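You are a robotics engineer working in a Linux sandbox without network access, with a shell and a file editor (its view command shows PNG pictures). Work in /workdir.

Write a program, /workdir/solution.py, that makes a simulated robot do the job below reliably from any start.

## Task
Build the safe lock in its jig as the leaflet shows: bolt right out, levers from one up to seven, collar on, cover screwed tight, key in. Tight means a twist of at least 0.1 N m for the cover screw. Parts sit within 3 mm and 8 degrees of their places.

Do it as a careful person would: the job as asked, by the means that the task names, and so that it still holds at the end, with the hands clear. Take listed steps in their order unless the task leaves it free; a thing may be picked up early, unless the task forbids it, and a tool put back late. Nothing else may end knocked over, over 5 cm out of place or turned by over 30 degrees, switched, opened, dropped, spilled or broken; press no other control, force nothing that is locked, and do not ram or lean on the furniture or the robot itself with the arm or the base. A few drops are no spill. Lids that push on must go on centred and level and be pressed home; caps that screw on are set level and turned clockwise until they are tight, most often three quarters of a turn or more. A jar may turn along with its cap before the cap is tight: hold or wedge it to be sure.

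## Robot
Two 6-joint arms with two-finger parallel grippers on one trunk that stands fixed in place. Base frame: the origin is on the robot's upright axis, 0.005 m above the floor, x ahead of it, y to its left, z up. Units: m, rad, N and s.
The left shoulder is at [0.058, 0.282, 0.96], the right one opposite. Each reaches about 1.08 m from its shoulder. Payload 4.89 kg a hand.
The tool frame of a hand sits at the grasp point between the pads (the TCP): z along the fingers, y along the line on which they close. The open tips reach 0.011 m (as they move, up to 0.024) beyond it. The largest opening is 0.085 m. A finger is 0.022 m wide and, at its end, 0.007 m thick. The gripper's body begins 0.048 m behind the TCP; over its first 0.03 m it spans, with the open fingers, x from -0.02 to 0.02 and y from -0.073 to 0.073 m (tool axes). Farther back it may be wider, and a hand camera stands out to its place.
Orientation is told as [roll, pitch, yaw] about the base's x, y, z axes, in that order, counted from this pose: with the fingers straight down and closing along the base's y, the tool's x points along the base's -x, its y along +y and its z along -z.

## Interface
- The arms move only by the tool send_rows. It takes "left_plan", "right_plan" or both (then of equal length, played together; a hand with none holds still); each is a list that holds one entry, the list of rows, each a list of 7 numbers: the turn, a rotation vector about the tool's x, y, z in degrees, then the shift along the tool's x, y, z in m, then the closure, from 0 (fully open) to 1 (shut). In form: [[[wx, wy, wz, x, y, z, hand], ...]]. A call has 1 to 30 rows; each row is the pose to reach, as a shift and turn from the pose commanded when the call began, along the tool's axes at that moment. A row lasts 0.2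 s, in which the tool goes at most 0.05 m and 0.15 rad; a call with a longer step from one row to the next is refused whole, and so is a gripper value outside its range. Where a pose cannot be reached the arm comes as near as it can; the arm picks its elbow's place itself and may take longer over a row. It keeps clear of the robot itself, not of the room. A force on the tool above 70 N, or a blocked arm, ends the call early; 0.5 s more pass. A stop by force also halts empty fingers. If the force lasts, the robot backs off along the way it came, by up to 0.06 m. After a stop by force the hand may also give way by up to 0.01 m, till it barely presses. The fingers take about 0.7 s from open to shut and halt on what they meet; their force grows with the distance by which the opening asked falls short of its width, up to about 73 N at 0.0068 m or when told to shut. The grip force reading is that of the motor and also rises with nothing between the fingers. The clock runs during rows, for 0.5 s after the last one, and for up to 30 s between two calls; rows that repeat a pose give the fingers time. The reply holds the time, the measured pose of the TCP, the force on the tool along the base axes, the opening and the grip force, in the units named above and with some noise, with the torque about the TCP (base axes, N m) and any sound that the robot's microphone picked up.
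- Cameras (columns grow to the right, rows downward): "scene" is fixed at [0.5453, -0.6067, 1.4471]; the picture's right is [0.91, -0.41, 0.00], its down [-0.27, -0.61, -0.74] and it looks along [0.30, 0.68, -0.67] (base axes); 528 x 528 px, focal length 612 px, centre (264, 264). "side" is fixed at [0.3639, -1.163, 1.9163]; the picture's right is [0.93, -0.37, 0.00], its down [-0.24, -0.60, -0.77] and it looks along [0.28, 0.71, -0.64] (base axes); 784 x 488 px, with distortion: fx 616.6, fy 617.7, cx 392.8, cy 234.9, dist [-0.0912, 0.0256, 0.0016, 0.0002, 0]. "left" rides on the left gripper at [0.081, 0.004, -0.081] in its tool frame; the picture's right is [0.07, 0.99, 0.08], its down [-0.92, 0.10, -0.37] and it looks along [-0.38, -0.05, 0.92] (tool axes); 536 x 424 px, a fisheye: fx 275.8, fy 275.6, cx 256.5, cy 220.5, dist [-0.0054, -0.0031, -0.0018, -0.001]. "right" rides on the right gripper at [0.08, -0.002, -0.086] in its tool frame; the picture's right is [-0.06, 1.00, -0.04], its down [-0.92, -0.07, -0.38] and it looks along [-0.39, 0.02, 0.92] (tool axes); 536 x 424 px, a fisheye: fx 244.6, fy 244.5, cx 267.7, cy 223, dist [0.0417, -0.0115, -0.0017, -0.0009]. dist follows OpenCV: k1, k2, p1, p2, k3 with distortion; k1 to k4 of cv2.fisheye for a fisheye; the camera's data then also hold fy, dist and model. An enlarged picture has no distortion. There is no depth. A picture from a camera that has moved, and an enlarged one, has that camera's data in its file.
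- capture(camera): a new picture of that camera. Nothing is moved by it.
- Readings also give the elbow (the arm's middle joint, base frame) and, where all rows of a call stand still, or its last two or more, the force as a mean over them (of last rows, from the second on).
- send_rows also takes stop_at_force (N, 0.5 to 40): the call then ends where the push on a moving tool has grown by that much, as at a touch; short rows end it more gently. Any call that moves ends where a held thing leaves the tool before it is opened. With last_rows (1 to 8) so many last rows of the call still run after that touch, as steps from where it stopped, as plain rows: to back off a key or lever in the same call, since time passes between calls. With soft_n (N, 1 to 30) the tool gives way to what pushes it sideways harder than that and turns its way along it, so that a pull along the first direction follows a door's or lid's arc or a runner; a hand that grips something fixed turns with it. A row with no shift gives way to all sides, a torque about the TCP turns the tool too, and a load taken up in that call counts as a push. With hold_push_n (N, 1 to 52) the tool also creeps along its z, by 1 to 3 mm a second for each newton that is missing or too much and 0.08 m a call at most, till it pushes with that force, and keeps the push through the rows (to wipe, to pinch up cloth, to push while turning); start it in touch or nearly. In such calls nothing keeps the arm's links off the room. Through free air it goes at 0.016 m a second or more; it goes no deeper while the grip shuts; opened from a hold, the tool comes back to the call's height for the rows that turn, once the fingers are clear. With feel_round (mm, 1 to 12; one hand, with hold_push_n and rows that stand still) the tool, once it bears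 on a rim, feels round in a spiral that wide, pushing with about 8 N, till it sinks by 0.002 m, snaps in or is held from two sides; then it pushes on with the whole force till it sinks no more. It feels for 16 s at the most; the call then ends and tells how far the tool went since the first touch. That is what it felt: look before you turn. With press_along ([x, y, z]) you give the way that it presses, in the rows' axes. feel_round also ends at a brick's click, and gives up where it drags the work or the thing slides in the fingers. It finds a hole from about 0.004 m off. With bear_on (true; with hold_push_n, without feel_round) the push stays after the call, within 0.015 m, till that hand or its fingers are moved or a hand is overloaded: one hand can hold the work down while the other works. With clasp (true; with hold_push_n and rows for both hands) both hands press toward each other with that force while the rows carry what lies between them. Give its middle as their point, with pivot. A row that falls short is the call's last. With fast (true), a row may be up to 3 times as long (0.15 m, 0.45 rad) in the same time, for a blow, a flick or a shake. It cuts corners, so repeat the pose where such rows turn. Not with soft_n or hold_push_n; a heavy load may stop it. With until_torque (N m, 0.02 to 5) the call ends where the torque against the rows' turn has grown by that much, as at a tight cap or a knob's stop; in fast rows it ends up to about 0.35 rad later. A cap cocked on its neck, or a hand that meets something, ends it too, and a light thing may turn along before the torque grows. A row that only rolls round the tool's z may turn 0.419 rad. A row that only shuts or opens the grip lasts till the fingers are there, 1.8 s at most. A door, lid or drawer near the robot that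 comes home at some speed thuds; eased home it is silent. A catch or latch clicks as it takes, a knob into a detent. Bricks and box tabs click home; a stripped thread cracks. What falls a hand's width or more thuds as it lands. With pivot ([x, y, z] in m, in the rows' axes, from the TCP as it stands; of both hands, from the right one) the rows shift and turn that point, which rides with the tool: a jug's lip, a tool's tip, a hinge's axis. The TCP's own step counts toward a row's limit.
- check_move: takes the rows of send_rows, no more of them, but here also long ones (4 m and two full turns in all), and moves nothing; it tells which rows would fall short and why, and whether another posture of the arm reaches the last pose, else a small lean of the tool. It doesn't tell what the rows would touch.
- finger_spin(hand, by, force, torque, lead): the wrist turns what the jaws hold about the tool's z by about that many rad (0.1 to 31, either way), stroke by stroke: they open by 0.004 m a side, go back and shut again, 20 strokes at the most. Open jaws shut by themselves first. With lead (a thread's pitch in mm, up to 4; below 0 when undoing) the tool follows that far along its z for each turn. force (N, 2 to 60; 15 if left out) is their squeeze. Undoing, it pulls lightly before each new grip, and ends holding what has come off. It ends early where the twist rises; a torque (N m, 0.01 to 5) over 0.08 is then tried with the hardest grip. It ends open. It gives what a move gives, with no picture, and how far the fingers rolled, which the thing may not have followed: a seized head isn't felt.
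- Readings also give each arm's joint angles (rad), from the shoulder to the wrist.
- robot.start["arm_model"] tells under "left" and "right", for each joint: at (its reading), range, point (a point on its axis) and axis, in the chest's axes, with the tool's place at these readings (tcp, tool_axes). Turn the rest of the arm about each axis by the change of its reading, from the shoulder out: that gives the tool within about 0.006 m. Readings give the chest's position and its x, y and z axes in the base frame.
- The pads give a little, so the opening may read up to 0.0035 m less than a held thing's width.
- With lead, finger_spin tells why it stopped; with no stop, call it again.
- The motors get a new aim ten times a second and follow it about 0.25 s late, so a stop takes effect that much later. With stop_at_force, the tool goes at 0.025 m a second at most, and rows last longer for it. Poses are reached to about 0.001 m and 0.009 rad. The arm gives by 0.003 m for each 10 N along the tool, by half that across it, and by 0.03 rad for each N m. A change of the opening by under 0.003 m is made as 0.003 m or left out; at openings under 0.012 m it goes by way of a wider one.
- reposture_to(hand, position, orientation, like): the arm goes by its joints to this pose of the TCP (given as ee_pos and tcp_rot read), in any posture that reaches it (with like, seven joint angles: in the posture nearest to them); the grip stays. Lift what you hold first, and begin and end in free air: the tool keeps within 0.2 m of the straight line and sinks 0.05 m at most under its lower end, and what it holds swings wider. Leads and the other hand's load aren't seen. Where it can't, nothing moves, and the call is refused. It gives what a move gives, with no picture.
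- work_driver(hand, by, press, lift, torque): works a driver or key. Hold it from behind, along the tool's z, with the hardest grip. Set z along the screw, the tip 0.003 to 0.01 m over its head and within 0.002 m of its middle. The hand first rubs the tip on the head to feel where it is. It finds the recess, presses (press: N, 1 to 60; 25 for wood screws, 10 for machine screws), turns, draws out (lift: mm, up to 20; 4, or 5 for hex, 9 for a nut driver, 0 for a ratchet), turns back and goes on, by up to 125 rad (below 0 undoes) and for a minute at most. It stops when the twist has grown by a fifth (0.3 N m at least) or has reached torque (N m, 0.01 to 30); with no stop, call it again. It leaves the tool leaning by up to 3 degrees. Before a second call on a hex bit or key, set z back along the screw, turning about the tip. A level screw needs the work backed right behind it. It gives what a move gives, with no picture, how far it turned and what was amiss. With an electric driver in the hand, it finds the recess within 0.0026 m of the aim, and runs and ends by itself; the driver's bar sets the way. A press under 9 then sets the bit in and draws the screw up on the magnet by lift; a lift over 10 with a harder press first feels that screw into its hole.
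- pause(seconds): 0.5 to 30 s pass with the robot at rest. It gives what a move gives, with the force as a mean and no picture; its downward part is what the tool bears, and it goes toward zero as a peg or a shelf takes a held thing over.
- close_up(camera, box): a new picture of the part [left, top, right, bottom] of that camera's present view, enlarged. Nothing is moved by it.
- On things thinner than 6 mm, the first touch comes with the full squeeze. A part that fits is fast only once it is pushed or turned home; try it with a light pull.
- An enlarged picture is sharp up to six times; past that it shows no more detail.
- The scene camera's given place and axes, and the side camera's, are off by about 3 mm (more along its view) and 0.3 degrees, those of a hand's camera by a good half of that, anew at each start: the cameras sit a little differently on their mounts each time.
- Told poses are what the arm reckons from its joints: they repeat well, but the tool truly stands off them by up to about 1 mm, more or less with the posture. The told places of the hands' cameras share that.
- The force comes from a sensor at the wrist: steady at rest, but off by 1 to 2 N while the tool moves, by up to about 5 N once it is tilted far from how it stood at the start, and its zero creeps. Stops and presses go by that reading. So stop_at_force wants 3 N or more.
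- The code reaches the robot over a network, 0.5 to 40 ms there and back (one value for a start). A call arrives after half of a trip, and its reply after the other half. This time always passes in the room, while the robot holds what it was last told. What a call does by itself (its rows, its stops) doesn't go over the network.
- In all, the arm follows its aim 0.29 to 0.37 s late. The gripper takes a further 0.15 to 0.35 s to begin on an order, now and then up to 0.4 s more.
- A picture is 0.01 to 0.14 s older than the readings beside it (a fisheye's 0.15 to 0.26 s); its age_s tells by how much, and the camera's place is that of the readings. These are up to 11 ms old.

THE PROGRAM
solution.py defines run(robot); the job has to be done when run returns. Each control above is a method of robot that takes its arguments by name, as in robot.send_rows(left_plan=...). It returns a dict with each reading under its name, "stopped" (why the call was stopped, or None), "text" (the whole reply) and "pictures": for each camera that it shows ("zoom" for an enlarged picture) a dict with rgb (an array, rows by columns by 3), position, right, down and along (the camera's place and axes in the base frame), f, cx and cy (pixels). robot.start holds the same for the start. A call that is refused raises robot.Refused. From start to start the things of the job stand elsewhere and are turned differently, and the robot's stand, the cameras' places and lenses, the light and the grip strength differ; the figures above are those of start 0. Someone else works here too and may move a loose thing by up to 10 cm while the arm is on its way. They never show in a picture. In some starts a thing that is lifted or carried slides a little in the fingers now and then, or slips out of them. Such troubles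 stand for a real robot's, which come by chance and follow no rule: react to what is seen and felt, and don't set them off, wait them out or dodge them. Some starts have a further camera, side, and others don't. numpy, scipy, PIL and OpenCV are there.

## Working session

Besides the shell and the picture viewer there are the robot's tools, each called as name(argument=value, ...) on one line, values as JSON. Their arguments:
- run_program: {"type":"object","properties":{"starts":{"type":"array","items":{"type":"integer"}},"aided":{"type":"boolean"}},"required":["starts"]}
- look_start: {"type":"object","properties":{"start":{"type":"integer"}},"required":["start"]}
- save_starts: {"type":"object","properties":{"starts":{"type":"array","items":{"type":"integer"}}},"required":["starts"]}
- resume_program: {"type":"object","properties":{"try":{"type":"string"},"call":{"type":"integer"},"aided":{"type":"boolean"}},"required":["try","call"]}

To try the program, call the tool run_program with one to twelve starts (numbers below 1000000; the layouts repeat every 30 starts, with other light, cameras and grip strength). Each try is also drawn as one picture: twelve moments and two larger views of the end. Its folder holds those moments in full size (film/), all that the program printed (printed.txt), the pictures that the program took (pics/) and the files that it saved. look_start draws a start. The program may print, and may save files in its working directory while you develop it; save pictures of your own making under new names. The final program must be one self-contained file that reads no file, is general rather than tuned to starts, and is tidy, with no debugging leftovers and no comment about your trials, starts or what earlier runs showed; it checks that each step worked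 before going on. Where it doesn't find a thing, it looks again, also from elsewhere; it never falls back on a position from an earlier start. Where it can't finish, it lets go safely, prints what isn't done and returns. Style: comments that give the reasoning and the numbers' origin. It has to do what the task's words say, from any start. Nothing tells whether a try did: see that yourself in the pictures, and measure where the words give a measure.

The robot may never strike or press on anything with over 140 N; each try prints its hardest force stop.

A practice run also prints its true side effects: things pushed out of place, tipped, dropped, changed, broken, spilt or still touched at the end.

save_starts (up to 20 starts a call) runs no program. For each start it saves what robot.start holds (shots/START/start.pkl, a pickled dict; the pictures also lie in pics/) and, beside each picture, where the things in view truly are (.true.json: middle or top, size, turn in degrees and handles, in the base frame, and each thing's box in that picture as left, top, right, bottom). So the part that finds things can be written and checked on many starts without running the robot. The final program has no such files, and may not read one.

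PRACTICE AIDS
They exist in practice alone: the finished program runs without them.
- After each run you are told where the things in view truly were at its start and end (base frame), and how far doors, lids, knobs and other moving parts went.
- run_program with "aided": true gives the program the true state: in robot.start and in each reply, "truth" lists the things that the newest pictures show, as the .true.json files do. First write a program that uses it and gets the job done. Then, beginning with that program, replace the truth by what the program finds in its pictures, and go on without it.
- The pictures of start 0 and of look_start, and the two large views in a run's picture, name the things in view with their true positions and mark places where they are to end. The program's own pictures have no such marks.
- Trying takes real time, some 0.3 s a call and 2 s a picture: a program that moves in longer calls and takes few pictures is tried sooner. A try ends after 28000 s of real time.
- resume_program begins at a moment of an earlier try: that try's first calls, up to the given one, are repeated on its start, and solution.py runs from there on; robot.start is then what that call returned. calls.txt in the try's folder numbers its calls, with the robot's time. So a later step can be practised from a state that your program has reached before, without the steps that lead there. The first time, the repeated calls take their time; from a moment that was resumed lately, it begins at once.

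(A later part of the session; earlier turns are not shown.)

```bash
cd /workdir && cat src/d_view.py src/e_arm.py src/f_find.py
```

```text
# ---------------------------------------------------------------- pictures

GAMMA = 2.2


class View:
    """A picture with its camera. `hiders` are the (shape, pose) pairs that block its sight."""

    def __init__(self, picture, mount_error=np.eye(4), hiders=()):
        self.lens = picture
        self.told = shift(*picture["position"])
        axes = np.column_stack([picture["right"], picture["down"], picture["along"]])
        self.told[:3, :3] = Rotation.from_matrix(axes).as_matrix()
        self.pose = self.told @ mount_error
        self.hiders = list(hiders)
        self.searches = {}  # results of search(), which like things share
        self.image = cv2.GaussianBlur(np.asarray(picture["rgb"], np.float32), (0, 0), 0.7)
        self.size = np.array(self.image.shape[1::-1])
        # Most of a picture is plain, so the median step between pixels measures its grain.
        self.grain = max(0.7, float(np.median(norm(self.image[::3, 2:] - self.image[::3, :-2], axis=2))) / 2)

    def through_lens(self, points):
        """Pixels of points given in the camera's frame (the lens models of OpenCV)."""
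        lens = self.lens
        x, y, z = points[..., 0], points[..., 1], points[..., 2]
        if lens.get("model") == "fisheye":
            r = np.hypot(x, y) + 1e-12
            angle = np.minimum(np.arctan2(r, z), 1.5)
            gain = angle * np.polyval([*lens["dist"][::-1], 1], angle ** 2) / r
            u, v = x * gain, y * gain
        else:
            u, v = x / np.maximum(z, 1e-4), y / np.maximum(z, 1e-4)
            if lens.get("model") == "radial":
                k1, k2, p1, p2, k3 = lens["dist"]
                r2 = np.minimum(u * u + v * v, 1.5)
                gain = np.polyval([k3, k2, k1, 1], r2)
                u, v = (u * gain + 2 * p1 * u * v + p2 * (r2 + 2 * u * u),
                        v * gain + 2 * p2 * u * v + p1 * (r2 + 2 * v * v))
        return np.stack([lens["f"] * u + lens["cx"], lens.get("fy", lens["f"]) * v + lens["cy"]], axis=-1)

    def pixels(self, points):
        return self.through_lens(apply(inv(self.pose), points))

    def frames(self, pixels, border=3):
        inside = np.all((pixels >= border) & (pixels <= self.size - 1 - border), axis=-1)
        if self.lens.get("model") == "fisheye":  # its picture is a disc as wide as the frame
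            inside &= norm(pixels - (self.lens["cx"], self.lens["cy"]), axis=-1) < 0.98 * self.lens["f"]
        return inside

    def shows(self, points, hiders=()):
        """Which points are in the picture and not behind something known."""
        seen = self.frames(self.pixels(points))
        for shape, pose in [*self.hiders, *hiders]:
            back = inv(pose)
            seen[seen] = ~shape.hides(apply(back, points[seen]), apply(back, place_of(self.pose)), 0.0)
        return seen

    def colours(self, pixels):
        pixels = np.asarray(pixels, np.float32)
        table = pixels.reshape(len(pixels), -1, 2)
        return cv2.remap(self.image, table, None, cv2.INTER_CUBIC,
                         borderMode=cv2.BORDER_REPLICATE).reshape(*pixels.shape[:-1], 3)

    def edges_of(self, shape, pose, hiders=()):
        """A shape's edges in this picture: its points, their pixels and the edges' normals there."""
        points, tangents = shape.edges_from(apply(inv(pose), place_of(self.pose)))
        seen = self.shows(apply(pose, points), hiders)
        points, tangents = points[seen], tangents[seen]
        pixels = self.pixels(apply(pose, points))
        along = self.pixels(apply(pose, points + 1e-4 * tangents)) - pixels
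        along /= norm(along, axis=1)[:, None] + 1e-12
        return points, pixels, along[:, ::-1] * (1, -1)

    def steps_across(self, pixels, normals, reach):
        """The four strongest colour steps along each normal: their offsets (px) and weights (0 to 1)."""
        offsets = np.arange(-reach - 1.5, reach + 2, 0.5)
        sideways = normals[:, ::-1] * (1, -1)
        lines = pixels[:, None] + offsets[:, None] * normals[:, None]
        profile = np.mean([self.colours(lines + k * sideways[:, None]) for k in (-2, -1, 0, 1, 2)], axis=0)
        here = norm(profile[:, 4:-1] - profile[:, 1:-4], axis=2) / 1.5 / self.grain
        # A lens blurs light, not pixel values: only with the gamma undone does an edge lie where it is steepest.
        light = (np.maximum(profile, 0) / 255) ** GAMMA
        slope = norm(light[:, 3:] - light[:, :-3], axis=2)
        before, middle, after = slope[:, :-2], slope[:, 1:-1], slope[:, 2:]
        peak = (middle > before) & (middle >= after) & (here > 1.8)
        summit = 0.25 * (after - before) / np.maximum(2 * middle - before - after, 1e-9)
        where = offsets[1:-4] + 0.75 + np.where(peak, summit, 0)
        weight = np.where(peak, here ** 2 / (here ** 2 + 3.0 ** 2), 0)
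        # Sharpening leaves a faint echo on both sides of a strong edge.
        weight *= here > 0.3 * cv2.dilate(here, np.ones((1, 13), np.uint8))
        best = np.argsort(-weight, axis=1)[:, :4]
        return np.take_along_axis(where, best, 1), np.take_along_axis(weight, best, 1)


def adjust(shape, views, pose_of, spread, reach, hiders=()):
    """Least-squares fit of a shape's edges to those in the pictures.

    pose_of(x) gives the shape's pose for the unknowns x, which are expected within `spread` of 0.
    Edges are looked for within `reach` (m), then ever nearer.
    Returns x and the share of the edge points that have an edge in the picture.
    """
    spread = np.asarray(spread, float)
    x = np.zeros(len(spread))
    support = 0.0
    for stage in (1.0, 0.5, 0.25, 0.0):
        slopes, offsets, weights, widths = [], [], [], []
        pose = pose_of(x)
        for view in views:
            points, pixels, normals = view.edges_of(shape, pose, hiders)
            if len(points) < 8:
                continue
            per_metre = view.lens["f"] / norm(apply(pose, points.mean(axis=0)) - place_of(view.pose))
            width = max(0.6, 0.12 * MM * per_metre, 0.4 * stage * reach * per_metre)
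            offset, weight = view.steps_across(pixels, normals, np.ceil(2.5 * width))
            columns = []
            for step in np.diag(spread * 1e-3):
                change = view.pixels(apply(pose_of(x + step), points)) - pixels
                columns.append(np.sum(change * normals, axis=1) * 1e3)
            slopes.append(np.transpose(columns))
            offsets.append(offset)
            weights.append(weight)
            widths.append(np.full(len(points), width))
        if not slopes:
            return x, 0.0
        slopes, offsets, weights, widths = map(np.concatenate, (slopes, offsets, weights, widths))
        rows = np.arange(len(slopes))
        step = np.zeros(len(x))
        for narrowing in (1.4, 1.4, 1.2, 1.0, 1.0, 0.8, 0.8) if stage else (1.0,) * 4:
            misses = offsets - (slopes @ step)[:, None]
            belief = weights * np.exp(-0.5 * (misses / (narrowing * widths[:, None])) ** 2)
            choice = belief.argmax(axis=1)
            # Neighbouring points err alike, so that four of them count as one.
            trust = belief[rows, choice] / widths ** 2 / 4
            step = np.linalg.solve(slopes.T @ (slopes * trust[:, None]) + np.eye(len(x)),
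                                   slopes.T @ (trust * offsets[rows, choice]) - x / spread)
        x = x + step * spread
        near = np.abs(offsets - (slopes @ step)[:, None]) < 1.7 * widths[:, None]
        support = float(np.mean(np.minimum(1, 1.5 * (weights * near).max(axis=1))))
    return x, support


# ---------------------------------------------------------------- the arms

DOWN = np.diag([-1.0, 1.0, -1.0, 1.0])  # the tool's axes at roll = pitch = yaw = 0
WIDEST = 0.085


def tip_depth(opening):
    """How far the fingertips lie beyond the TCP: they swing on 57 mm links, from 11 to 24 mm."""
    return np.sqrt(0.057 ** 2 - (opening / 2 - 0.0065) ** 2) - 0.0331


def tool_pose(place, yaw=0.0, lean=(0.0, 0.0)):
    """Fingers down, turned by yaw, then leant about the base's x and y."""
    return shift(*place) @ turn(*lean) @ turn(z=yaw) @ DOWN


def lean_of(pose):
    axis = np.array([pose[1, 2], -pose[0, 2]])
    return axis * np.arccos(np.clip(-pose[2, 2], -1, 1)) / max(norm(axis), 1e-9)


class Arm:
    """One arm with its gripper and camera. Poses are those of the TCP in the base frame."""

    def __init__(self, robot, side):
        self.robot = robot
        self.side = side
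        self.mount_error = np.eye(4)
        self.read(robot.start)
        self.aim = self.pose
        self.opening = self.width
        self.load = None  # the thing in the fingers
        self.hold = 0.0  # the width read when it was gripped
        self.case = None  # the case's pose as this arm reckons it
        self.lens = robot.start["pictures"][side]
        self.mount = inv(self.pose) @ View(self.lens).told

        model = robot.start["arm_model"][side]
        joints, pitch_axis = np.array(model["point"]), np.array(model["axis"][1])
        self.shoulder = joints[0] + robot.start["chest position"]
        self.span = sum(norm(np.cross(joints[b] - joints[a], pitch_axis)) for a, b in ((1, 3), (3, 4)))
        self.sideways = (joints[6] - joints[0]) @ pitch_axis
        self.wrist_link = norm(np.cross(joints[6] - joints[5], model["axis"][6]))
        self.hand_length = abs((model["tcp"] - joints[5]) @ model["axis"][6])
        self.roll_limit = model["range"][6][1]

    def read(self, reply):
        self.reply = reply
        self.pose = shift(*reply[self.side + "_ee_pos"])
        self.pose[:3, :3] = Rotation.from_euler("xyz", reply[self.side + "_tcp_rot"]).as_matrix()
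        self.pose = self.pose @ DOWN
        self.width = reply[self.side + "_gripper_width"]
        self.force = np.array(reply.get(self.side + "_mean force", reply[self.side + "_contact_force"]))
        self.torque = np.array(reply[self.side + "_torque"])

    def posture(self, pose):
        """For a pose: the reach left over (m), the last joint's roll, and the arm's heading."""
        wrist = place_of(pose) - self.hand_length * pose[:3, 2] - self.shoulder
        heading = np.arctan2(wrist[1], wrist[0]) - np.arcsin(np.clip(self.sideways / norm(wrist[:2]), -1, 1))
        pitch_axis = np.array([-np.sin(heading), np.cos(heading), 0])
        link = np.cross(pose[:3, 2], pitch_axis)
        link /= norm(link)
        spare = self.span - norm(np.cross(wrist - self.wrist_link * link, pitch_axis))
        return spare, np.arctan2(-pose[:3, 1] @ link, -pose[:3, 0] @ link), heading

    def reaches(self, pose, spare=0.008):
        """True if the elbow stays a little bent and the last joint off its stop."""
        left, roll, _ = self.posture(pose)
        return left > spare and abs(roll) < self.roll_limit - 5 * spare

    def unwound_yaw(self, pose):
        """The pose's yaw, counted as the last joint has to go, which cannot pass its stop."""
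        _, roll, heading = self.posture(pose)
        yaw = yaw_of(turn(*-lean_of(pose)) @ pose @ DOWN)
        return roll + heading + wrap(yaw - roll - heading)

    def line(self, start, end, step=0.04, angle=0.135):
        """Poses on the straight way, no farther apart than a row may go."""
        a, b = (np.r_[place_of(p), self.unwound_yaw(p), lean_of(p)] for p in (start, end))
        swing = abs(b[3] - a[3]) + norm(b[4:] - a[4:])
        count = max(1, int(np.ceil(max(norm(b[:3] - a[:3]) / step, swing / angle))))
        return [tool_pose(v[:3], v[3], v[4:]) for v in np.linspace(a, b, count + 1)[1:]]

    def follow(self, poses, rest=0, **options):
        """Send poses as rows, the last one `rest` more times. Returns why it stopped early, or None."""
        poses = list(poses) + [poses[-1]] * rest
        closure = float(np.clip(1 - self.opening / WIDEST, 0, 1))
        start = self.aim
        for first in range(0, len(poses), 30):
            batch = poses[first:first + 30]
            steps = [inv(self.aim) @ pose for pose in batch]
            rows = [[*(rotvec_of(s) / DEG).tolist(), *place_of(s).tolist(), closure] for s in steps]
            self.read(self.robot.send_rows(**{self.side + "_plan": [rows]}, **options))
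            stopped = self.reply["stopped"]
            if stopped:
                self.resume_from(self.aim, batch)
            else:
                self.aim = batch[-1]
            if self.load and ("left the tool" in (stopped or "") or self.width < self.hold - 2.5 * MM):
                raise Slipped
            if stopped:
                return stopped
        self.trim_aim(*apart(start, self.aim))
        return None

    def resume_from(self, start, poses):
        """After a stop the robot's aim lies on the rows' way, as far along as the tool got, or at the tool."""
        if "measured one" in self.reply["stopped"]:
            self.aim = self.pose
            return
        way = [start] + [p for a, b in zip((start, *poses), poses) for p in self.line(a, b, 0.1 * MM, 0.005)]
        self.aim = min(way, key=lambda p: norm(((p - self.pose) * (0.1, 0.1, 0.1, 1))))
        self.trim_aim(0, 0)

    def trim_aim(self, travelled, turned):
        """Rows count from the robot's aim, which it does not tell, so it is tracked here.

        The tool lands up to half a millimetre off its aim, at random, and ignores very small
        steps. So the tracked aim only leans toward the measured pose, and only after real moves.
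        """
        distance, angle = apart(self.aim, self.pose)
        if norm(self.force) > 6 or norm(self.torque) > 0.4:
            return  # the arm is giving way to a load
        if distance > 3 * MM or angle > 0.025:
            self.aim = self.pose
            return
        error = inv(self.aim) @ self.pose
        self.aim = self.aim @ nudge(np.r_[0.3 * (travelled > 0.035) * place_of(error),
                                          0.25 * (turned > 0.03) * rotvec_of(error)])

    def move(self, *poses, step=0.04, rest=0, **options):
        path = [p for start, end in zip((self.aim, *poses), poses) for p in self.line(start, end, step)]
        return self.follow(path, rest, **options)

    def align(self, pose, points, tolerance=0.45 * MM):
        """Go to a nearby pose so exactly that the given points of the tool frame are within tolerance."""
        wanted = apply(pose, points)
        for sign in (1, -1, 1.5, -1.5):
            miss = apply(self.pose, points) - wanted
            if norm(miss[:, :2], axis=1).max() < tolerance and abs(miss[:, 2]).max() < 2 * MM:
                return
            # A small detour makes the arm take up a correction that it would otherwise ignore.
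            self.move(raised(pose, 2 * MM) @ nudge(sign * np.array([MM, MM, 0, 0, 0, 0.025])), pose, step=0.01, rest=1)

    def feel(self, pose, force=4.0, step=1.2 * MM):
        """Go slowly, and stop at a touch: short rows keep the push small until the stop takes effect."""
        return self.move(pose, step=step, stop_at_force=force)

    def touch_down(self, pose):
        """Feel down toward a pose, and end bearing lightly on what is met. True if something was."""
        free = self.force[2]
        if not self.feel(pose):
            return False
        for _ in range(4):  # the stop has backed the hand off by a millimetre or two
            self.move(raised(self.aim, -0.9 * MM), rest=2)
            dbg('    touch z %.2f F %.1f' % (self.pose[2, 3] / MM, self.force[2] - free))
            if self.force[2] - free > 2.0:
                break
        return True

    def grip(self, opening):
        self.opening = opening
        return self.follow([self.aim], rest=2)

    def camera_at(self, pose):
        view = View(self.lens)
        view.pose = pose @ self.mount @ self.mount_error
        return view

    def look(self, points=None):
        """A picture from the hand; enlarged on the given points, if any."""
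        if points is None:
            picture = self.robot.capture(camera=self.side)["pictures"][self.side]
        else:
            camera = self.camera_at(self.pose)
            pixels = np.clip(camera.pixels(points), 30, camera.size - 30)
            middle = (pixels.min(axis=0) + pixels.max(axis=0)) / 2
            half = np.maximum(pixels.max(axis=0) - middle, 28)  # a smaller box shows no more detail
            box = [int(v) for v in (*(middle - half), *(middle + half))]
            picture = self.robot.close_up(camera=self.side, box=box)["pictures"]["zoom"]
        return View(picture, self.mount_error, [(hand_shape(self.width, 1.0), self.pose)])


# ---------------------------------------------------------------- finding things in pictures

def refine(shape, pose, view, spread, reach=2.5 * MM, hiders=(), axes=np.eye(4), more_views=()):
    """The best pose near the given one, and its support. spread: three shifts and three turns, in axes."""
    centre = axes.copy()
    centre[:3, 3] = apply(pose, shape.points.mean(axis=0))
    from_centre = inv(centre) @ pose
    x, support = adjust(shape, [view, *more_views], lambda x: centre @ nudge(x) @ from_centre, spread, reach, hiders)
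    return centre @ nudge(x) @ from_centre, support


def best_fit(shape, guesses, view, spread, enough=2.0, **options):
    """Refine the guesses in turn, until one has enough support."""
    best = None, -1.0
    for guess in guesses:
        fit = refine(shape, guess, view, spread, **options)
        if fit[1] > best[1] + 0.02:  # between equal fits the earlier guess is the likelier
            best = fit
        if best[1] > enough:
            break
    return best


def spread_of(sideways, height, tilt, yaw):
    """How far a pose may be off, from mm and degrees."""
    return np.array([sideways * MM, sideways * MM, height * MM, tilt * DEG, tilt * DEG, yaw * DEG])


def edge_directions(view, grid, height):
    """The picture seen from above on a level plane, as edge strength times exp(2i * edge direction)."""
    pixels = view.pixels(np.dstack([grid, np.full(grid.shape[:2], height)]))
    top_view = cv2.GaussianBlur(view.colours(pixels), (0, 0), 0.7)
    along_x, along_y = np.gradient(top_view, axis=(0, 1))
    slope = along_y - 1j * along_x
    faint = (1.2 * view.grain + 0.025 * top_view.mean(axis=2)) ** 2  # grain of the sensor and of the wood
    field = (slope ** 2).sum(axis=2) / ((abs(slope) ** 2).sum(axis=2) + 3 * faint)
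    return field * view.frames(pixels)


def search(shape, lying, view, middle, half, yaws, count, cell):
    """Likely poses of a shape that lies as in `lying`, but shifted and turned anywhere in a square."""
    centre = apply(lying, shape.points.mean(axis=0))
    lying = shift(*-centre[:2]) @ lying
    points, tangents = shape.edges_from(apply(inv(lying), (0.001, 0.002, centre[2] + 2)))
    points, tangents = apply(lying, points), tangents @ lying[:3, :3].T
    level = np.flatnonzero(abs(tangents[:, 2]) < 0.8)
    level = level[::max(1, len(level) // 130)]
    points, directions = points[level], np.arctan2(tangents[level, 1], tangents[level, 0])

    # Edges at different heights are looked up in top views of their own, which undoes the parallax.
    size, rim = int(2 * half / cell), int(norm(points[:, :2], axis=1).max() / cell) + 2
    ticks = (np.arange(size + 2 * rim) - rim) * cell - half
    grid = np.dstack(np.meshgrid(middle[0] + ticks, middle[1] + ticks, indexing="ij"))
    layers = np.round((points[:, 2].max() - points[:, 2]) / (4 * cell)).astype(int)
    agreement = {}
    for layer in np.unique(layers):
        field = edge_directions(view, grid, points[layers == layer, 2].mean())
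        for k in range(12):
            agreement[layer, k] = (field * np.exp(-2j * np.pi * k / 12)).real.astype(np.float32)

    best, best_yaw = np.full((size, size), -np.inf, np.float32), np.zeros((size, size))
    for yaw in yaws:
        cells = np.round(apply(turn(z=yaw), points)[:, :2] / cell).astype(int) + rim
        bins = np.round((directions + yaw) * 12 / np.pi).astype(int) % 12
        score = np.zeros((size, size), np.float32)
        for (i, j), layer, k in zip(cells, layers, bins):
            score += agreement[layer, k][i:i + size, j:j + size]
        best_yaw[score > best] = yaw
        best = np.maximum(best, score)

    found, gap = [], max(3, rim // 3)
    for _ in range(count):
        i, j = np.unravel_index(best.argmax(), best.shape)
        found.append((best[i, j] / len(points), shift(*grid[i + rim, j + rim]) @ turn(z=best_yaw[i, j]) @ lying))
        best[max(0, i - gap):i + gap, max(0, j - gap):j + gap] = -np.inf
    return found


def read_mark(view, pose, digit_height):
    """A numbered mark whose middle lies at pose: its digit's pattern and its ground colour."""
    across, up = np.meshgrid(np.linspace(-0.52, 0.52, 16), np.linspace(-0.62, 0.62, 20))
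    patch = view.colours(view.pixels(apply(pose, np.dstack([across, up, 0 * up]) * digit_height)))
    ground = np.median(np.r_[patch[:, 0], patch[:, -1]], axis=0)
    pattern = cv2.GaussianBlur(norm(patch - ground, axis=2), (0, 0), 0.8)
    pattern -= pattern.mean()
    return pattern.ravel() / (norm(pattern) + 1e-6), np.log(np.maximum(ground, 0) + 20)


def mark_mismatch(a, b):
    """About 0 for the same digit on the same colour. Colour counts little, as paints and exposures differ."""
    tint = a[1] - b[1]
    return 1 - a[0] @ b[0] + 0.15 * norm(tint - 0.8 * tint.mean())


def measure_belly(view, pose, scale):
    """How far a lever's belly stands out (mm): where the brass ends, going outwards."""
    bellies = np.arange(-1, 7.5, 0.1)
    x, y = np.meshgrid(np.linspace(27, 42, 20), -LEVER_SIDE - bellies)
    profile = view.colours(view.pixels(apply(pose, np.dstack([x, y, 0 * x + LEVER]) * scale * MM))).mean(axis=1)
    slope = norm(np.gradient(profile, axis=0), axis=1)
    peaks = np.flatnonzero((slope >= np.roll(slope, 1)) & (slope >= np.roll(slope, -1)) & (slope >= 0.5 * slope.max()))
    return float(np.clip(bellies[peaks[0]], 0.2, 7))
```

```bash
cd /workdir && cat src/g_job.py src/h_finder.py
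```

```text
# ---------------------------------------------------------------- things and grips

class Thing:
    """Something on the bench. For a part of the lock, in mm at scale 1:

    seat: its place in the case's frame; mouth: the height there at which it begins to go in;
    fits: the points of its own frame that have to meet their counterparts.
    """

    def __init__(self, name, shape, seat=(0, 0, 0), mouth=0.0, fits=((0, 0, 0),)):
        self.name = name
        self.kind = name.split()[0]
        self.shape = shape
        self.seat = shift(*np.multiply(seat, shape.unit))
        self.entry = (mouth - seat[2]) * shape.unit
        self.fits = np.multiply(fits, shape.unit)
        self.round = self.kind in ("collar", "screw")
        self.proud = 5.5 * MM * (self.kind == "screw")  # a screw stands this high until it is turned
        self.belly = None
        self.pose = None  # where it was last seen
        self.known = False  # whether it is believed to be there still
        self.astray = False  # whether it may lie anyhow and anywhere, as after a fall
        self.in_hand = None  # its pose in the tool frame while it is held
        self.width = None  # between the pads, while it is held
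        self.seated = False
        self.tight = False

    def middle(self, pose=None):
        return apply(self.pose if pose is None else pose, self.shape.points.mean(axis=0))

    def heights(self, pose=None):
        return apply(self.pose if pose is None else pose, self.shape.points)[:, 2]

    def surround(self, margin):
        """Points that enclose it with a margin, to aim a close-up at."""
        points = apply(self.pose, self.shape.points[::5])
        return np.concatenate([points + margin * axis for axis in np.r_[np.eye(3), -np.eye(3)]])


class Grip:
    """A way to take a part: the tool's pose in the part's frame, and the width between the pads.

    The pads close on `point`, and their lowest corner lies at that point's height; from there the hand
    may probe down for the surface that the part lies on. With twist or offset it comes down a little
    askew or aside, and the closing fingers move the part. A pinch has `axes` that are not the part's own.
    """

    def __init__(self, point, yaw, width, gap, pitch=0.0, roll=0.0, twist=0.0, offset=0.0, cost=0.0,
                 probe=0.0, axes=None):
        self.point, self.yaw, self.width, self.pitch, self.roll = point, yaw, width, pitch, roll
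        self.twist, self.offset, self.probe = twist, offset, probe
        self.pinch = axes is not None
        self.axes = axes if self.pinch else np.eye(4)
        self.opening = round(np.clip(width + 2 * (gap + abs(offset) + 0.011 * abs(twist)), 0.0125, WIDEST), 3)
        self.cost = cost + 3 * abs(pitch) + 20 * abs(roll) + 12 * abs(twist) + 0.25 * abs(offset) / MM

    def tool(self):
        corner = 0.007 * abs(np.sin(self.pitch)) + 0.004 * (1 - np.cos(self.pitch)) + 0.02 * abs(np.sin(self.roll))
        return (shift(*self.point) @ self.axes @ tool_pose((0, 0, corner), self.yaw) @ turn(y=self.pitch)
                @ turn(x=self.roll) @ shift(z=-tip_depth(self.width)))

    def approach(self, pose):
        askew = shift(*self.point) @ turn(z=self.twist) @ shift(*-self.point)
        return pose @ askew @ self.tool @ shift(y=self.offset)


def grips_for(part):
    """The ways to take a part that leave room for the fingers when it is put in."""
    unit = part.shape.unit
    pitches = np.array([0, 8, -8, 16, -16, 24, -24, 30, -30]) * DEG  # leaning extends the arm's reach
    twists = np.array([0, 5, -5, 10, -10]) * DEG  # for yaws at which the last joint meets its stop
    if part.kind == "bolt":  # by the end of its head, which stays outside the case; the camera sees the slot
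        return [Grip(np.array([96 * unit + 0.012, 0, 3 * MM]), 0.0, 26.9 * unit, gap * MM, pitch, 0, twist, cost=-gap / 4)
                for pitch in pitches for twist in twists for gap in (5, 2.5)]
    if part.kind == "cover":  # by the escutcheon, over the centre of mass
        return [Grip(np.array([0, 0, COVER * unit + 1.5 * MM]), yaw, 21 * unit, 5 * MM, pitch, 0, twist, cost=cost)
                for pitch in pitches for twist in twists for yaw, cost in ((90 * DEG, 0), (-90 * DEG, 4))]
    if part.kind == "key":  # by the faces of its bow; the camera sees the bit
        return [Grip(np.array([0, 0, 63 * unit]), yaw, 3.7 * unit, 6 * MM, pitch, 0, twist, cost=cost)
                for pitch in pitches for twist in twists for yaw, cost in ((90 * DEG, 0), (-90 * DEG, 4))]
    if part.round:  # by the rim of the collar, or of a screw's head
        width, lows = (10.2, [(SCREW - HEAD - 2, 0)]) if part.kind == "screw" else (15.4, [(-2.5, 0), (1.2, 3)])
        return [Grip(np.array([0, 0, low * unit]), yaw, width * unit, 3.5 * MM, pitch, cost=shallow, probe=shallow * MM)
                for pitch in pitches for yaw in np.arange(0, 360, 15) * DEG for low, shallow in lows]
    grips = []  # a lever: by its edges, across the belly or beside the pivot hole
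    for x, cost in ((30, 0), (37, 0.3), (44, 0.8), (6, 0.8), (0, 1.3)):
        belly = part.belly if x > 20 else 0
        for (low, shallow), gap, offset, pitch, roll in itertools.product(
                ((-3, 0), (1.2, 4)), (3, 1.6), (0, 2, -2, 4, -4), pitches, np.array([0, 5, -5, 10, -10]) * DEG):
            point = np.array([x * unit, -belly / 2 * unit, low * MM - 0.02 * abs(roll) * (1 + bool(shallow))])
            grips.append(Grip(point, np.pi, (2 * LEVER_SIDE + belly) * unit, gap * MM, pitch, roll, 0, offset * MM,
                              cost + 1.5 * shallow + (3 - gap) / 2, shallow * MM))
    return grips


def pinches_for(part):
    """Further ways to lift a part as it lies. The other hand then takes it over, or it is laid down elsewhere."""
    unit = part.shape.unit
    up = part.pose[2, :3]
    x, y, z = np.eye(3)
    level = np.cross(up + 0.01 * x, z)  # across a round shank
    if part.kind == "lever":  # each site is a point, the line on which the pads close, and the width
        sites = [((0, 0, 1.2), y, 2 * LEVER_SIDE), ((61, 0, 1.2), y, 2 * LEVER_SIDE),
                 ((37, -part.belly / 2, 1.2), y, 2 * LEVER_SIDE + part.belly), ((24.9, 0, 1.2), x, 69.3)]
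    else:
        sites = {"bolt": [((78, 0, 9.35), y, 26.9), ((78, 0, 9.35), z, 18.7), ((30, 0, 1.2), y, 27)],
                 "cover": [((0, -0.5, 1.2), y, 80.6)],
                 "collar": [((0, 0, 2.1), z, COLLAR)],
                 "screw": [((0, 0, 5 - 7 * norm(level)), level, 5.2)],
                 "key": [((0, 0, 40), level, 6.3)]}[part.kind]
    return [Grip(np.multiply(point, unit), yaw, width * unit, gap * MM, pitch * DEG, offset=offset * MM,
                 cost=9 - gap / 2, probe=4 * MM, axes=axes_of(line, up))
            for point, line, width in sites if abs(direction(line) @ up) < 0.7
            for yaw, pitch, gap, offset in itertools.product((0, np.pi), (0, 12, -12, 24, -24), (3, 1.6), (0, 3, -3))]


# ---------------------------------------------------------------- the job

WORK_SPOT = np.array([0.83, -0.03, 0.74])  # only where to look first: ahead, at the height of a workbench
SEEN = 0.5  # the least support of a fit that counts as having seen the thing


class Bench:
    """What is known of the bench, and moving and looking around over it."""

    def __init__(self, robot):
        self.robot = robot
        self.left, self.right = Arm(robot, "left"), Arm(robot, "right")
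        self.arm = None  # the arm at work; the other one waits aside
        self.scale = 1.0
        self.jig = Thing("jig", jig_shape(1.0))
        self.things = [self.jig]
        self.legend = {}

    @property
    def unit(self):
        return self.scale * MM

    @property
    def top(self):
        """The height of the bench."""
        return self.jig.pose[2, 3] + BENCH_Z * self.unit if self.jig.known else WORK_SPOT[2]

    def others(self, part=None):
        return [t for t in self.things if t.known and t is not part and t.in_hand is None]

    def hiders(self, part, pose=None):
        """Whatever may be in front of a part, drawn a little low so that what it lies on hides none of it."""
        return [(t.shape, raised(t.pose, -1.5 * MM)) for t in self.things if t.known and t is not part
                and t.kind != "tray" and norm(t.middle() - part.middle(pose)) < 0.12]

    # -- moving

    def other(self, arm):
        return self.left if arm is self.right else self.right

    def use(self, arm):
        """Let this arm work, with the other one out of its way."""
        if arm is self.arm:
            return
        self.park(self.other(arm))
        self.arm = arm
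        if arm.case is not None:
            self.jig.pose = arm.case
        elif self.jig.known:
            self.calibrate(measure_scale=False)

    def park(self, arm):
        self.travel(tool_pose((0.55, np.sign(arm.shoulder[1]) * 0.5, self.top + 0.25)), arm, rest=0)

    def travel(self, goal, arm=None, rest=2):
        """Up, across and down again, just over whatever stands near the way."""
        arm = arm or self.arm
        outline, radius = hand_shape(0.02).points, 0.09
        if arm.load:
            carried = apply(arm.load.in_hand, arm.load.shape.points)
            outline, radius = np.r_[outline, carried], max(radius, norm(carried[:, :2], axis=1).max() + 0.025)
        level = self.top + (POST_TOP - BENCH_Z) * self.unit
        way = np.linspace(place_of(arm.aim), place_of(goal), 40)
        for thing in self.things:
            if thing.kind == "key" and thing.pose is None:  # by far the tallest thing
                level = self.top + 0.11
        for thing in self.others():
            if norm((way - thing.middle())[:, :2], axis=1).min() < radius + 0.02:
                level = max(level, thing.heights().max() + 0.012 * (thing.kind == "key"))

        def lack(pose):
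            return max(0, level + 0.012 - apply(pose, outline)[:, 2].min())

        ends = [raised(pose, lack(pose)) for pose in (arm.aim, goal)]
        dip = max(lack(pose) for pose in arm.line(*ends))
        distance, angle = apart(arm.aim, goal)
        ends = [raised(pose, dip) for pose in ends if distance > 0.012 or angle > 0.15]
        if arm.move(*ends, goal, step=0.03 if arm.load else 0.045, rest=rest):
            raise Trouble("the arm met something on its way")

    def in_range(self, arm, pose, spare=0.008):
        """True if the arm reaches a pose, and the hand stays in front of the leaflet, 0.16 m behind the case."""
        return arm.reaches(pose, spare) and not (self.jig.known and (inv(self.jig.pose) @ pose)[1, 3] > 0.13)

    def reachable(self, pose):
        """The pose, drawn toward the shoulder as far as the arm needs."""
        toward = direction((self.arm.shoulder - place_of(pose)) * (1, 1, 0))
        poses = (shift(*distance * toward) @ pose for distance in np.arange(0, 0.4, 0.005))
        return next((nearer for nearer in poses if self.in_range(self.arm, nearer, 0.012)), pose)

    def overlook(self, spot, half, enlarge=True, aside=(0, 0, 0)):
        """A picture of a square of the bench, from where the fingers hide none of it."""
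        arm, height = self.arm, max(1.8 * half, 0.2)
        camera = np.array([spot[0] - 0.2 * height, spot[1], self.top + height]) + aside
        toward = direction((arm.shoulder - camera) * (1, 1, 0))
        for k in range(12):  # out of reach: stand back and lean
            pose = tool_pose(camera + 0.008 * k * toward, 0, 2 * DEG * k * np.array([-toward[1], toward[0]]))
            pose = pose @ shift(*-place_of(arm.mount))
            if self.in_range(arm, pose, 0.012):
                break
        self.travel(self.reachable(pose), rest=0)
        arm.grip(WIDEST)
        corners = np.c_[spot[:2] + circle(0, 0, 2.2 * half), np.full(32, self.top)]
        return arm.look(corners if enlarge else None)

    # -- the jig, and with it the cameras' mounts, the kit's scale and the bench's height

    def find_jig(self):
        ahead, around = np.arange(-111, -68, 3) * DEG, np.arange(0, 360, 3) * DEG
        for step, yaws in (((0, 0), ahead), ((-0.05, -0.15), ahead), ((0, 0.15), around), ((-0.15, 0), around)):
            spot = WORK_SPOT[:2] + step
            view = self.overlook(spot - (0.05, 0), 0.18, enlarge=False)
            # In one picture a larger jig looks like a nearer one, so heights stand in for sizes.
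            found = [search(self.jig.shape, shift(z=WORK_SPOT[2] + dz), view, spot, 0.24, yaws, 1, 1.6 * MM)[0]
                     for dz in np.arange(0.012, 0.07, 0.007)]
            guesses = [pose for _, pose in sorted(found, key=lambda f: -f[0])[:3]]
            pose, support = best_fit(self.jig.shape, guesses, view, spread_of(5, 8, 0.2, 3), reach=4 * MM)
            if support > SEEN:
                self.jig.pose, self.jig.known = pose, True
                return view
        raise Trouble("the jig was not found")

    def size_up_jig(self, first_view):
        """A second picture from much nearer tells size from distance."""
        eye = place_of(first_view.pose)
        view = self.overlook(self.jig.middle(), 0.125)
        fits = []
        for scale in np.arange(0.93, 1.08, 0.01):
            guess = shift(*(scale - 1) * (place_of(self.jig.pose) - eye)) @ self.jig.pose
            pose, support = refine(jig_shape(scale), guess, view, spread_of(3, 4, 0.3, 1), 4 * MM)
            fits.append((support - 20 * apart(pose, guess)[0], scale, pose))
        _, self.scale, self.jig.pose = max(fits, key=lambda fit: fit[0])
        self.jig.shape = jig_shape(self.scale)

    def calibrate(self, measure_scale):
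        """Find how the camera truly sits on this hand: the jig must look the same from all sides,
        and lie at the height at which the fingertips feel it."""
        arm, jig = self.arm, self.jig
        views, seen = [], []

        def look_from(pose):
            self.travel(self.reachable(pose))
            view = arm.look(jig.surround(0.004))
            guesses = [shift(*step) @ jig.pose for step in 3 * MM * np.r_[[(0, 0, 0)], np.eye(3), -np.eye(3)]]
            found, support = best_fit(jig.shape, guesses, view, spread_of(3, 3, 0.4, 0.5), 0.8,
                                      reach=4 * MM, hiders=self.hiders(jig))
            if support > SEEN:
                views.append(view)
                seen.append(found)

        arm.opening = WIDEST
        side = np.sign(arm.shoulder[1])
        for place, yaw in (((0.0, 0.03 * side, 0.19), 0), ((-0.02, 0.02 * side, 0.085), 90 * side),
                           ((-0.02, 0, 0.085), -90 * side), ((-0.02, 0.05 * side, 0.06), 0)):
            look_from(tool_pose(place_of(jig.pose) + place, yaw * DEG))
        if len(views) < 3:
            raise Trouble("the jig could not be seen clearly")

        arm.opening = 0.013
        spot = apply(jig.pose, np.array([-60 * side, -68, PLATE_Z]) * self.unit)
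        touch = self.reachable(raised(tool_pose(spot, yaw_of(jig.pose) + 90 * DEG), tip_depth(arm.opening)))
        self.travel(raised(touch, 0.009))
        if not arm.touch_down(raised(touch, -0.01)):
            raise Trouble("the jig was not felt where it was seen")
        rim = arm.pose[2, 3] - tip_depth(arm.width) - PLATE_Z * self.unit
        arm.move(raised(arm.aim, 0.05))

        # Unknowns: the mount's error (6), the case's x, y and yaw, and the scale's error.
        level = shift(*jig.pose[:2, 3], rim) @ turn(z=yaw_of(jig.pose))
        spread = np.array([2 * MM] * 3 + [0.004] * 3 + [0.01, 0.01, 0.05, 0.02 if measure_scale else 1e-5])
        corners = np.c_[oblong(-60, 60, -70, 40), np.zeros(4)] * self.unit

        def case_of(x):
            return level @ shift(x[6], x[7]) @ turn(z=x[8])

        def misfit(unknowns):
            x = unknowns * spread
            misses = [apply(view.told @ nudge(x), (1 + x[9]) * apply(inv(view.pose) @ found, corners))
                      - apply(case_of(x), (1 + x[9]) * corners) for view, found in zip(views, seen)]
            return np.r_[np.ravel(misses) / (0.4 * MM), unknowns]

        x = least_squares(misfit, np.zeros(10), loss="soft_l1").x * spread
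        arm.mount_error, arm.case = nudge(x), case_of(x)
        self.legend[arm] = [read_mark(views[-1], seen[-1] @ shift(*np.array([*dot, PLATE_Z]) * self.unit), 8.6 * self.unit)
                            for dot in DOTS]
        if measure_scale:
            self.scale *= 1 + x[9]
            jig.shape = jig_shape(self.scale)
        jig.pose = arm.case



# ---------------------------------------------------------------- finding the parts

# The ways in which a part can come to rest, as rotation vectors in degrees.
LIES = {"lever": ((0, 0), (180, 0)), "cover": ((0, 0), (180, 0)), "bolt": ((0, 0), (90, 0), (-90, 0), (180, 0)),
        "collar": ((0, 0), (90, 0)), "screw": ((78, 0), (180, 0), (0, 0)), "key": ((0, 90), (0, -90))}


class Finder(Bench):
    """Finding the lock's parts."""

    def survey(self):
        self.use(self.right)
        self.size_up_jig(self.find_jig())
        self.calibrate(measure_scale=True)
        self.list_parts()
        # The kit is laid out on both sides of the jig.
        self.find([self.block, self.cover, self.bolt], apply(self.jig.pose, (0.25, -0.07, 0)), 0.18)
        self.find([self.key, *self.screws], self.block.middle(), 0.1)
        self.find([*self.levers, self.collar], apply(self.jig.pose, (-0.24, -0.03, 0)), 0.145)
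        self.tray.pose = shift(*self.collar.pose[:2, 3], self.top) @ turn(z=yaw_of(self.jig.pose))
        self.tray.known = True

    def list_parts(self):
        scale = self.scale
        self.tray, self.block = Thing("tray", tray_shape()), Thing("block", block_shape(scale))
        self.bolt = Thing("bolt", bolt_shape(scale), (*POST, FLOOR_Z), POST_TOP, ((0, 0, 0), (93, 0, 0)))
        stack = FLOOR_Z + TAIL + LEVER * np.arange(8)
        self.levers = [Thing(f"lever {k + 1}", lever_shape(scale), (*POST, stack[k]), POST_TOP, ((0, 0, 0), (30, 0, 0)))
                       for k in range(7)]
        self.collar = Thing("collar", collar_shape(scale), (*POST, stack[7]), POST_TOP)
        self.cover = Thing("cover", cover_shape(scale), (0, 0, 0), POST_TOP, ((*POST, 0), (*DOWEL, 0)))
        self.screws = [Thing(f"screw {k + 1}", screw_shape(scale), (*hole, COVER + HEAD - SCREW), COVER)
                       for k, hole in enumerate(SCREW_HOLES)]
        self.key = Thing("key", key_shape(scale), (*KEYHOLE, FLOOR_Z), ESCUTCHEON, ((0, 0, 0), (0, -11, 0)))
        self.parts = [self.bolt, *self.levers, self.collar, self.cover, *self.screws, self.key]
        self.things += [self.tray, self.block, *self.parts]

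    def find(self, things, spot, half):
        """Look for things around a spot, then from beside it, then all over the bench."""
        looks = [(spot, half), (spot + (0.03, 0.03, 0), max(half, 0.14))]
        looks += [(spot + (x, y, 0), 0.1) for x, y in ((0.07, -0.07), (-0.07, -0.07), (-0.07, 0.07), (0.07, 0.07))]
        bench = [apply(self.jig.pose, (x, y, 0)) for x in np.arange(-0.45, 0.5, 0.18) for y in (-0.18, 0.02)]
        looks += [(place, 0.12) for place in sorted(bench, key=lambda place: norm(place - spot))]
        for count, (spot, half) in enumerate(looks):
            side = apply(inv(self.jig.pose), spot)[0]
            if abs(side) > 0.12:
                self.use(self.right if side > 0 else self.left)
            view = self.overlook(spot, half)
            for thing in things:
                if not thing.known:
                    thing.astray |= count > 1 and thing is not self.block
                    (self.spot_astray if thing.astray else self.spot)(thing, view, spot, 1.15 * half)
            if all(thing.known for thing in things):
                return
        raise Trouble("not found: " + ", ".join(thing.name for thing in things if not thing.known))

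    def likely_poses(self, thing, lie, height, view, spot, half):
        """Scored guesses for a thing that is turned by `lie` (a rotation vector, degrees) and rests at a height (mm)."""
        key = thing.kind, lie, height
        if key not in view.searches:
            lying = turn(*np.multiply(lie, DEG))
            lying = raised(lying, self.top + height * self.unit - thing.heights(lying).min())
            if thing is self.block:  # screwed down in line with the jig
                yaws = yaw_of(self.jig.pose) + np.arange(-12, 13) * DEG
            else:
                yaws = [0.0] if thing.round and not any(lie) else np.arange(0, 360, 10 if thing.round else 3) * DEG
            cell = {"lever": 0.8, "key": 0.8, "collar": 0.6, "screw": 0.5}.get(thing.kind, 1.3) * MM
            count = 12 if thing.kind == "lever" or thing.round else 3
            view.searches[key] = search(thing.shape, lying, view, spot, half, yaws, count, cell)
        return [(score, pose) for score, pose in view.searches[key] if score > 0.2 and self.is_vacant(thing, pose)]

    def socket_poses(self, thing):
        """The poses in which the key or a screw may stand in the block."""
        foot, yaws = {"key": (6.3, (0, 180, 90, 270)), "screw": (19.2, (0,))}.get(thing.kind, (0, ()))
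        poses = [self.block.pose @ shift(*np.array([end * x, y, foot]) * self.unit) @ turn(z=yaw * DEG)
                 for end in (1, -1) for x, y in SOCKETS for yaw in yaws]
        return [pose for pose in poses if self.is_vacant(thing, pose)]

    def is_vacant(self, thing, pose):
        """False if a like thing is known to be there. Levers may lie on each other; their marks tell them apart."""
        return (thing.kind == "lever" and thing.astray) or not any(
            t.kind == thing.kind and norm((t.middle() - thing.middle(pose))[:2]) < 0.012 for t in self.others())

    def spot(self, thing, view, spot, half):
        """Look for a thing as it is laid out: take the best guess that is clearly seen and is the right lever."""
        guesses = self.socket_poses(thing)
        if not guesses:
            height = RAIL if thing.kind in ("lever", "collar") else 0
            guesses = [pose for _, pose in self.likely_poses(thing, (0, 0), height, view, spot, half)]
        spread = spread_of(3, 0.7, {"lever": 6, "key": 2}.get(thing.kind, 0.3), 4)
        best = SEEN
        for guess in guesses:
            pose, support = refine(thing.shape, guess, view, spread, hiders=self.hiders(thing, guess))
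            if support > best and self.bears_its_mark(thing, view, pose):
                thing.pose, best = pose, support + 0.06  # a later guess has to be clearly better
        if best > SEEN:
            self.take_note(thing, view)

    def spot_astray(self, thing, view, spot, half):
        """Look for a thing on any face, level or leaning, at any height. A second picture from aside tells which."""
        def judged(guess, *views):
            pose, support = refine(thing.shape, guess, views[0], spread_of(3, 6, 12, 5), 3 * MM,
                                   self.hiders(thing, guess), more_views=views[1:])
            possible = thing.heights(pose).min() > self.top - 6 * MM / len(views) and self.is_vacant(thing, pose)
            if not possible or not any(self.bears_its_mark(thing, v, pose) for v in views):
                return 0.0, pose
            return support * min(1, 0.5 + np.mean([self.share_shown(thing, pose, v) for v in views])), pose

        def ranked(fits):
            return sorted(fits, key=lambda fit: -fit[0])

        scored = []
        for lie in LIES[thing.kind]:
            for height in (0, 10, 20, 30, 42):
                scored += self.likely_poses(thing, lie, height, view, spot, half)
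            for lean in ((35, 0), (-35, 0), (0, 30), (0, -30)):
                leaning = rotvec_of(turn(*np.multiply(lean, DEG)) @ turn(*np.multiply(lie, DEG))) / DEG
                scored += self.likely_poses(thing, tuple(leaning), 8, view, spot, half)
        # The known levers are the best matches of all, and must not crowd out the one that is missing.
        known = [t.middle() for t in self.others() if t.kind == thing.kind and not t.seated]
        fresh = [pose for _, pose in ranked(scored) if not known or norm(
            view.pixels(known) - view.pixels(thing.middle(pose)), axis=1).min() > 0.03 * view.lens["f"]]
        guesses = [*fresh[:40], *self.socket_poses(thing), raised(self.jig.pose @ thing.seat, thing.proud)]
        leads = [pose for support, pose in ranked(judged(guess, view) for guess in guesses) if support > 0.8 * SEEN]
        for aside in ((0, 0.07, 0), (0, -0.07, 0), (-0.07, 0, 0)):
            if not leads:
                return
            place = thing.middle(leads[0])
            sight = direction(place - place_of(view.pose))
            second = self.overlook(place, 0.075, aside=np.multiply(aside, 1 if sight[1] > 0 else (1, -1, 1)))
            near = [pose for pose in leads if norm(np.cross(thing.middle(pose) - place, sight)) < 0.03]
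            support, pose = ranked(judged(shift(*depth * MM * sight) @ lead, second, view)
                                   for lead in near[:6] for depth in (0, 6, -6, 12, -12))[0]
            support, pose = ranked([(support, pose), judged(pose, second, view)])[0]
            dbg('astray', thing.name, len(leads), len(near), 'sup %.2f' % support, pstr(pose))
            if support > SEEN:
                thing.pose = pose
                self.take_note(thing, second)
                return
            if aside[1] < 0:  # seen from both sides: go on to another place
                leads = [pose for pose in leads if not any(pose is other for other in near)]

    def share_shown(self, thing, pose, view):
        whole = thing.shape.edges_from(apply(inv(pose), place_of(view.pose)))[0]
        return view.shows(apply(pose, whole), self.hiders(thing, pose)).sum() / max(len(whole), 1)

    def take_note(self, thing, view):
        thing.known = True
        if thing.kind == "lever" and thing.belly is None:
            thing.belly = measure_belly(view, thing.pose, self.scale)
            thing.shape = lever_shape(self.scale, thing.belly)

    def bears_its_mark(self, thing, view, pose):
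        """A lever's number and colour must be more like its own in the jig's legend than like any other.

        Its back has no number. The right number differs by up to about 0.15, a blank by about 1.
        """
        if thing.kind != "lever":
            return True
        face_up = pose[2, 2] > 0
        face = pose @ shift(x=14.6 * self.unit) @ (shift(z=LEVER * self.unit) if face_up else turn(x=np.pi))
        mismatches = [mark_mismatch(read_mark(view, face, 12 * self.unit), known) for known in self.legend[self.arm]]
        if not face_up:
            return min(mismatches) > 0.45
        return min(mismatches) < 0.45 and self.levers[int(np.argmin(mismatches))] is thing
```

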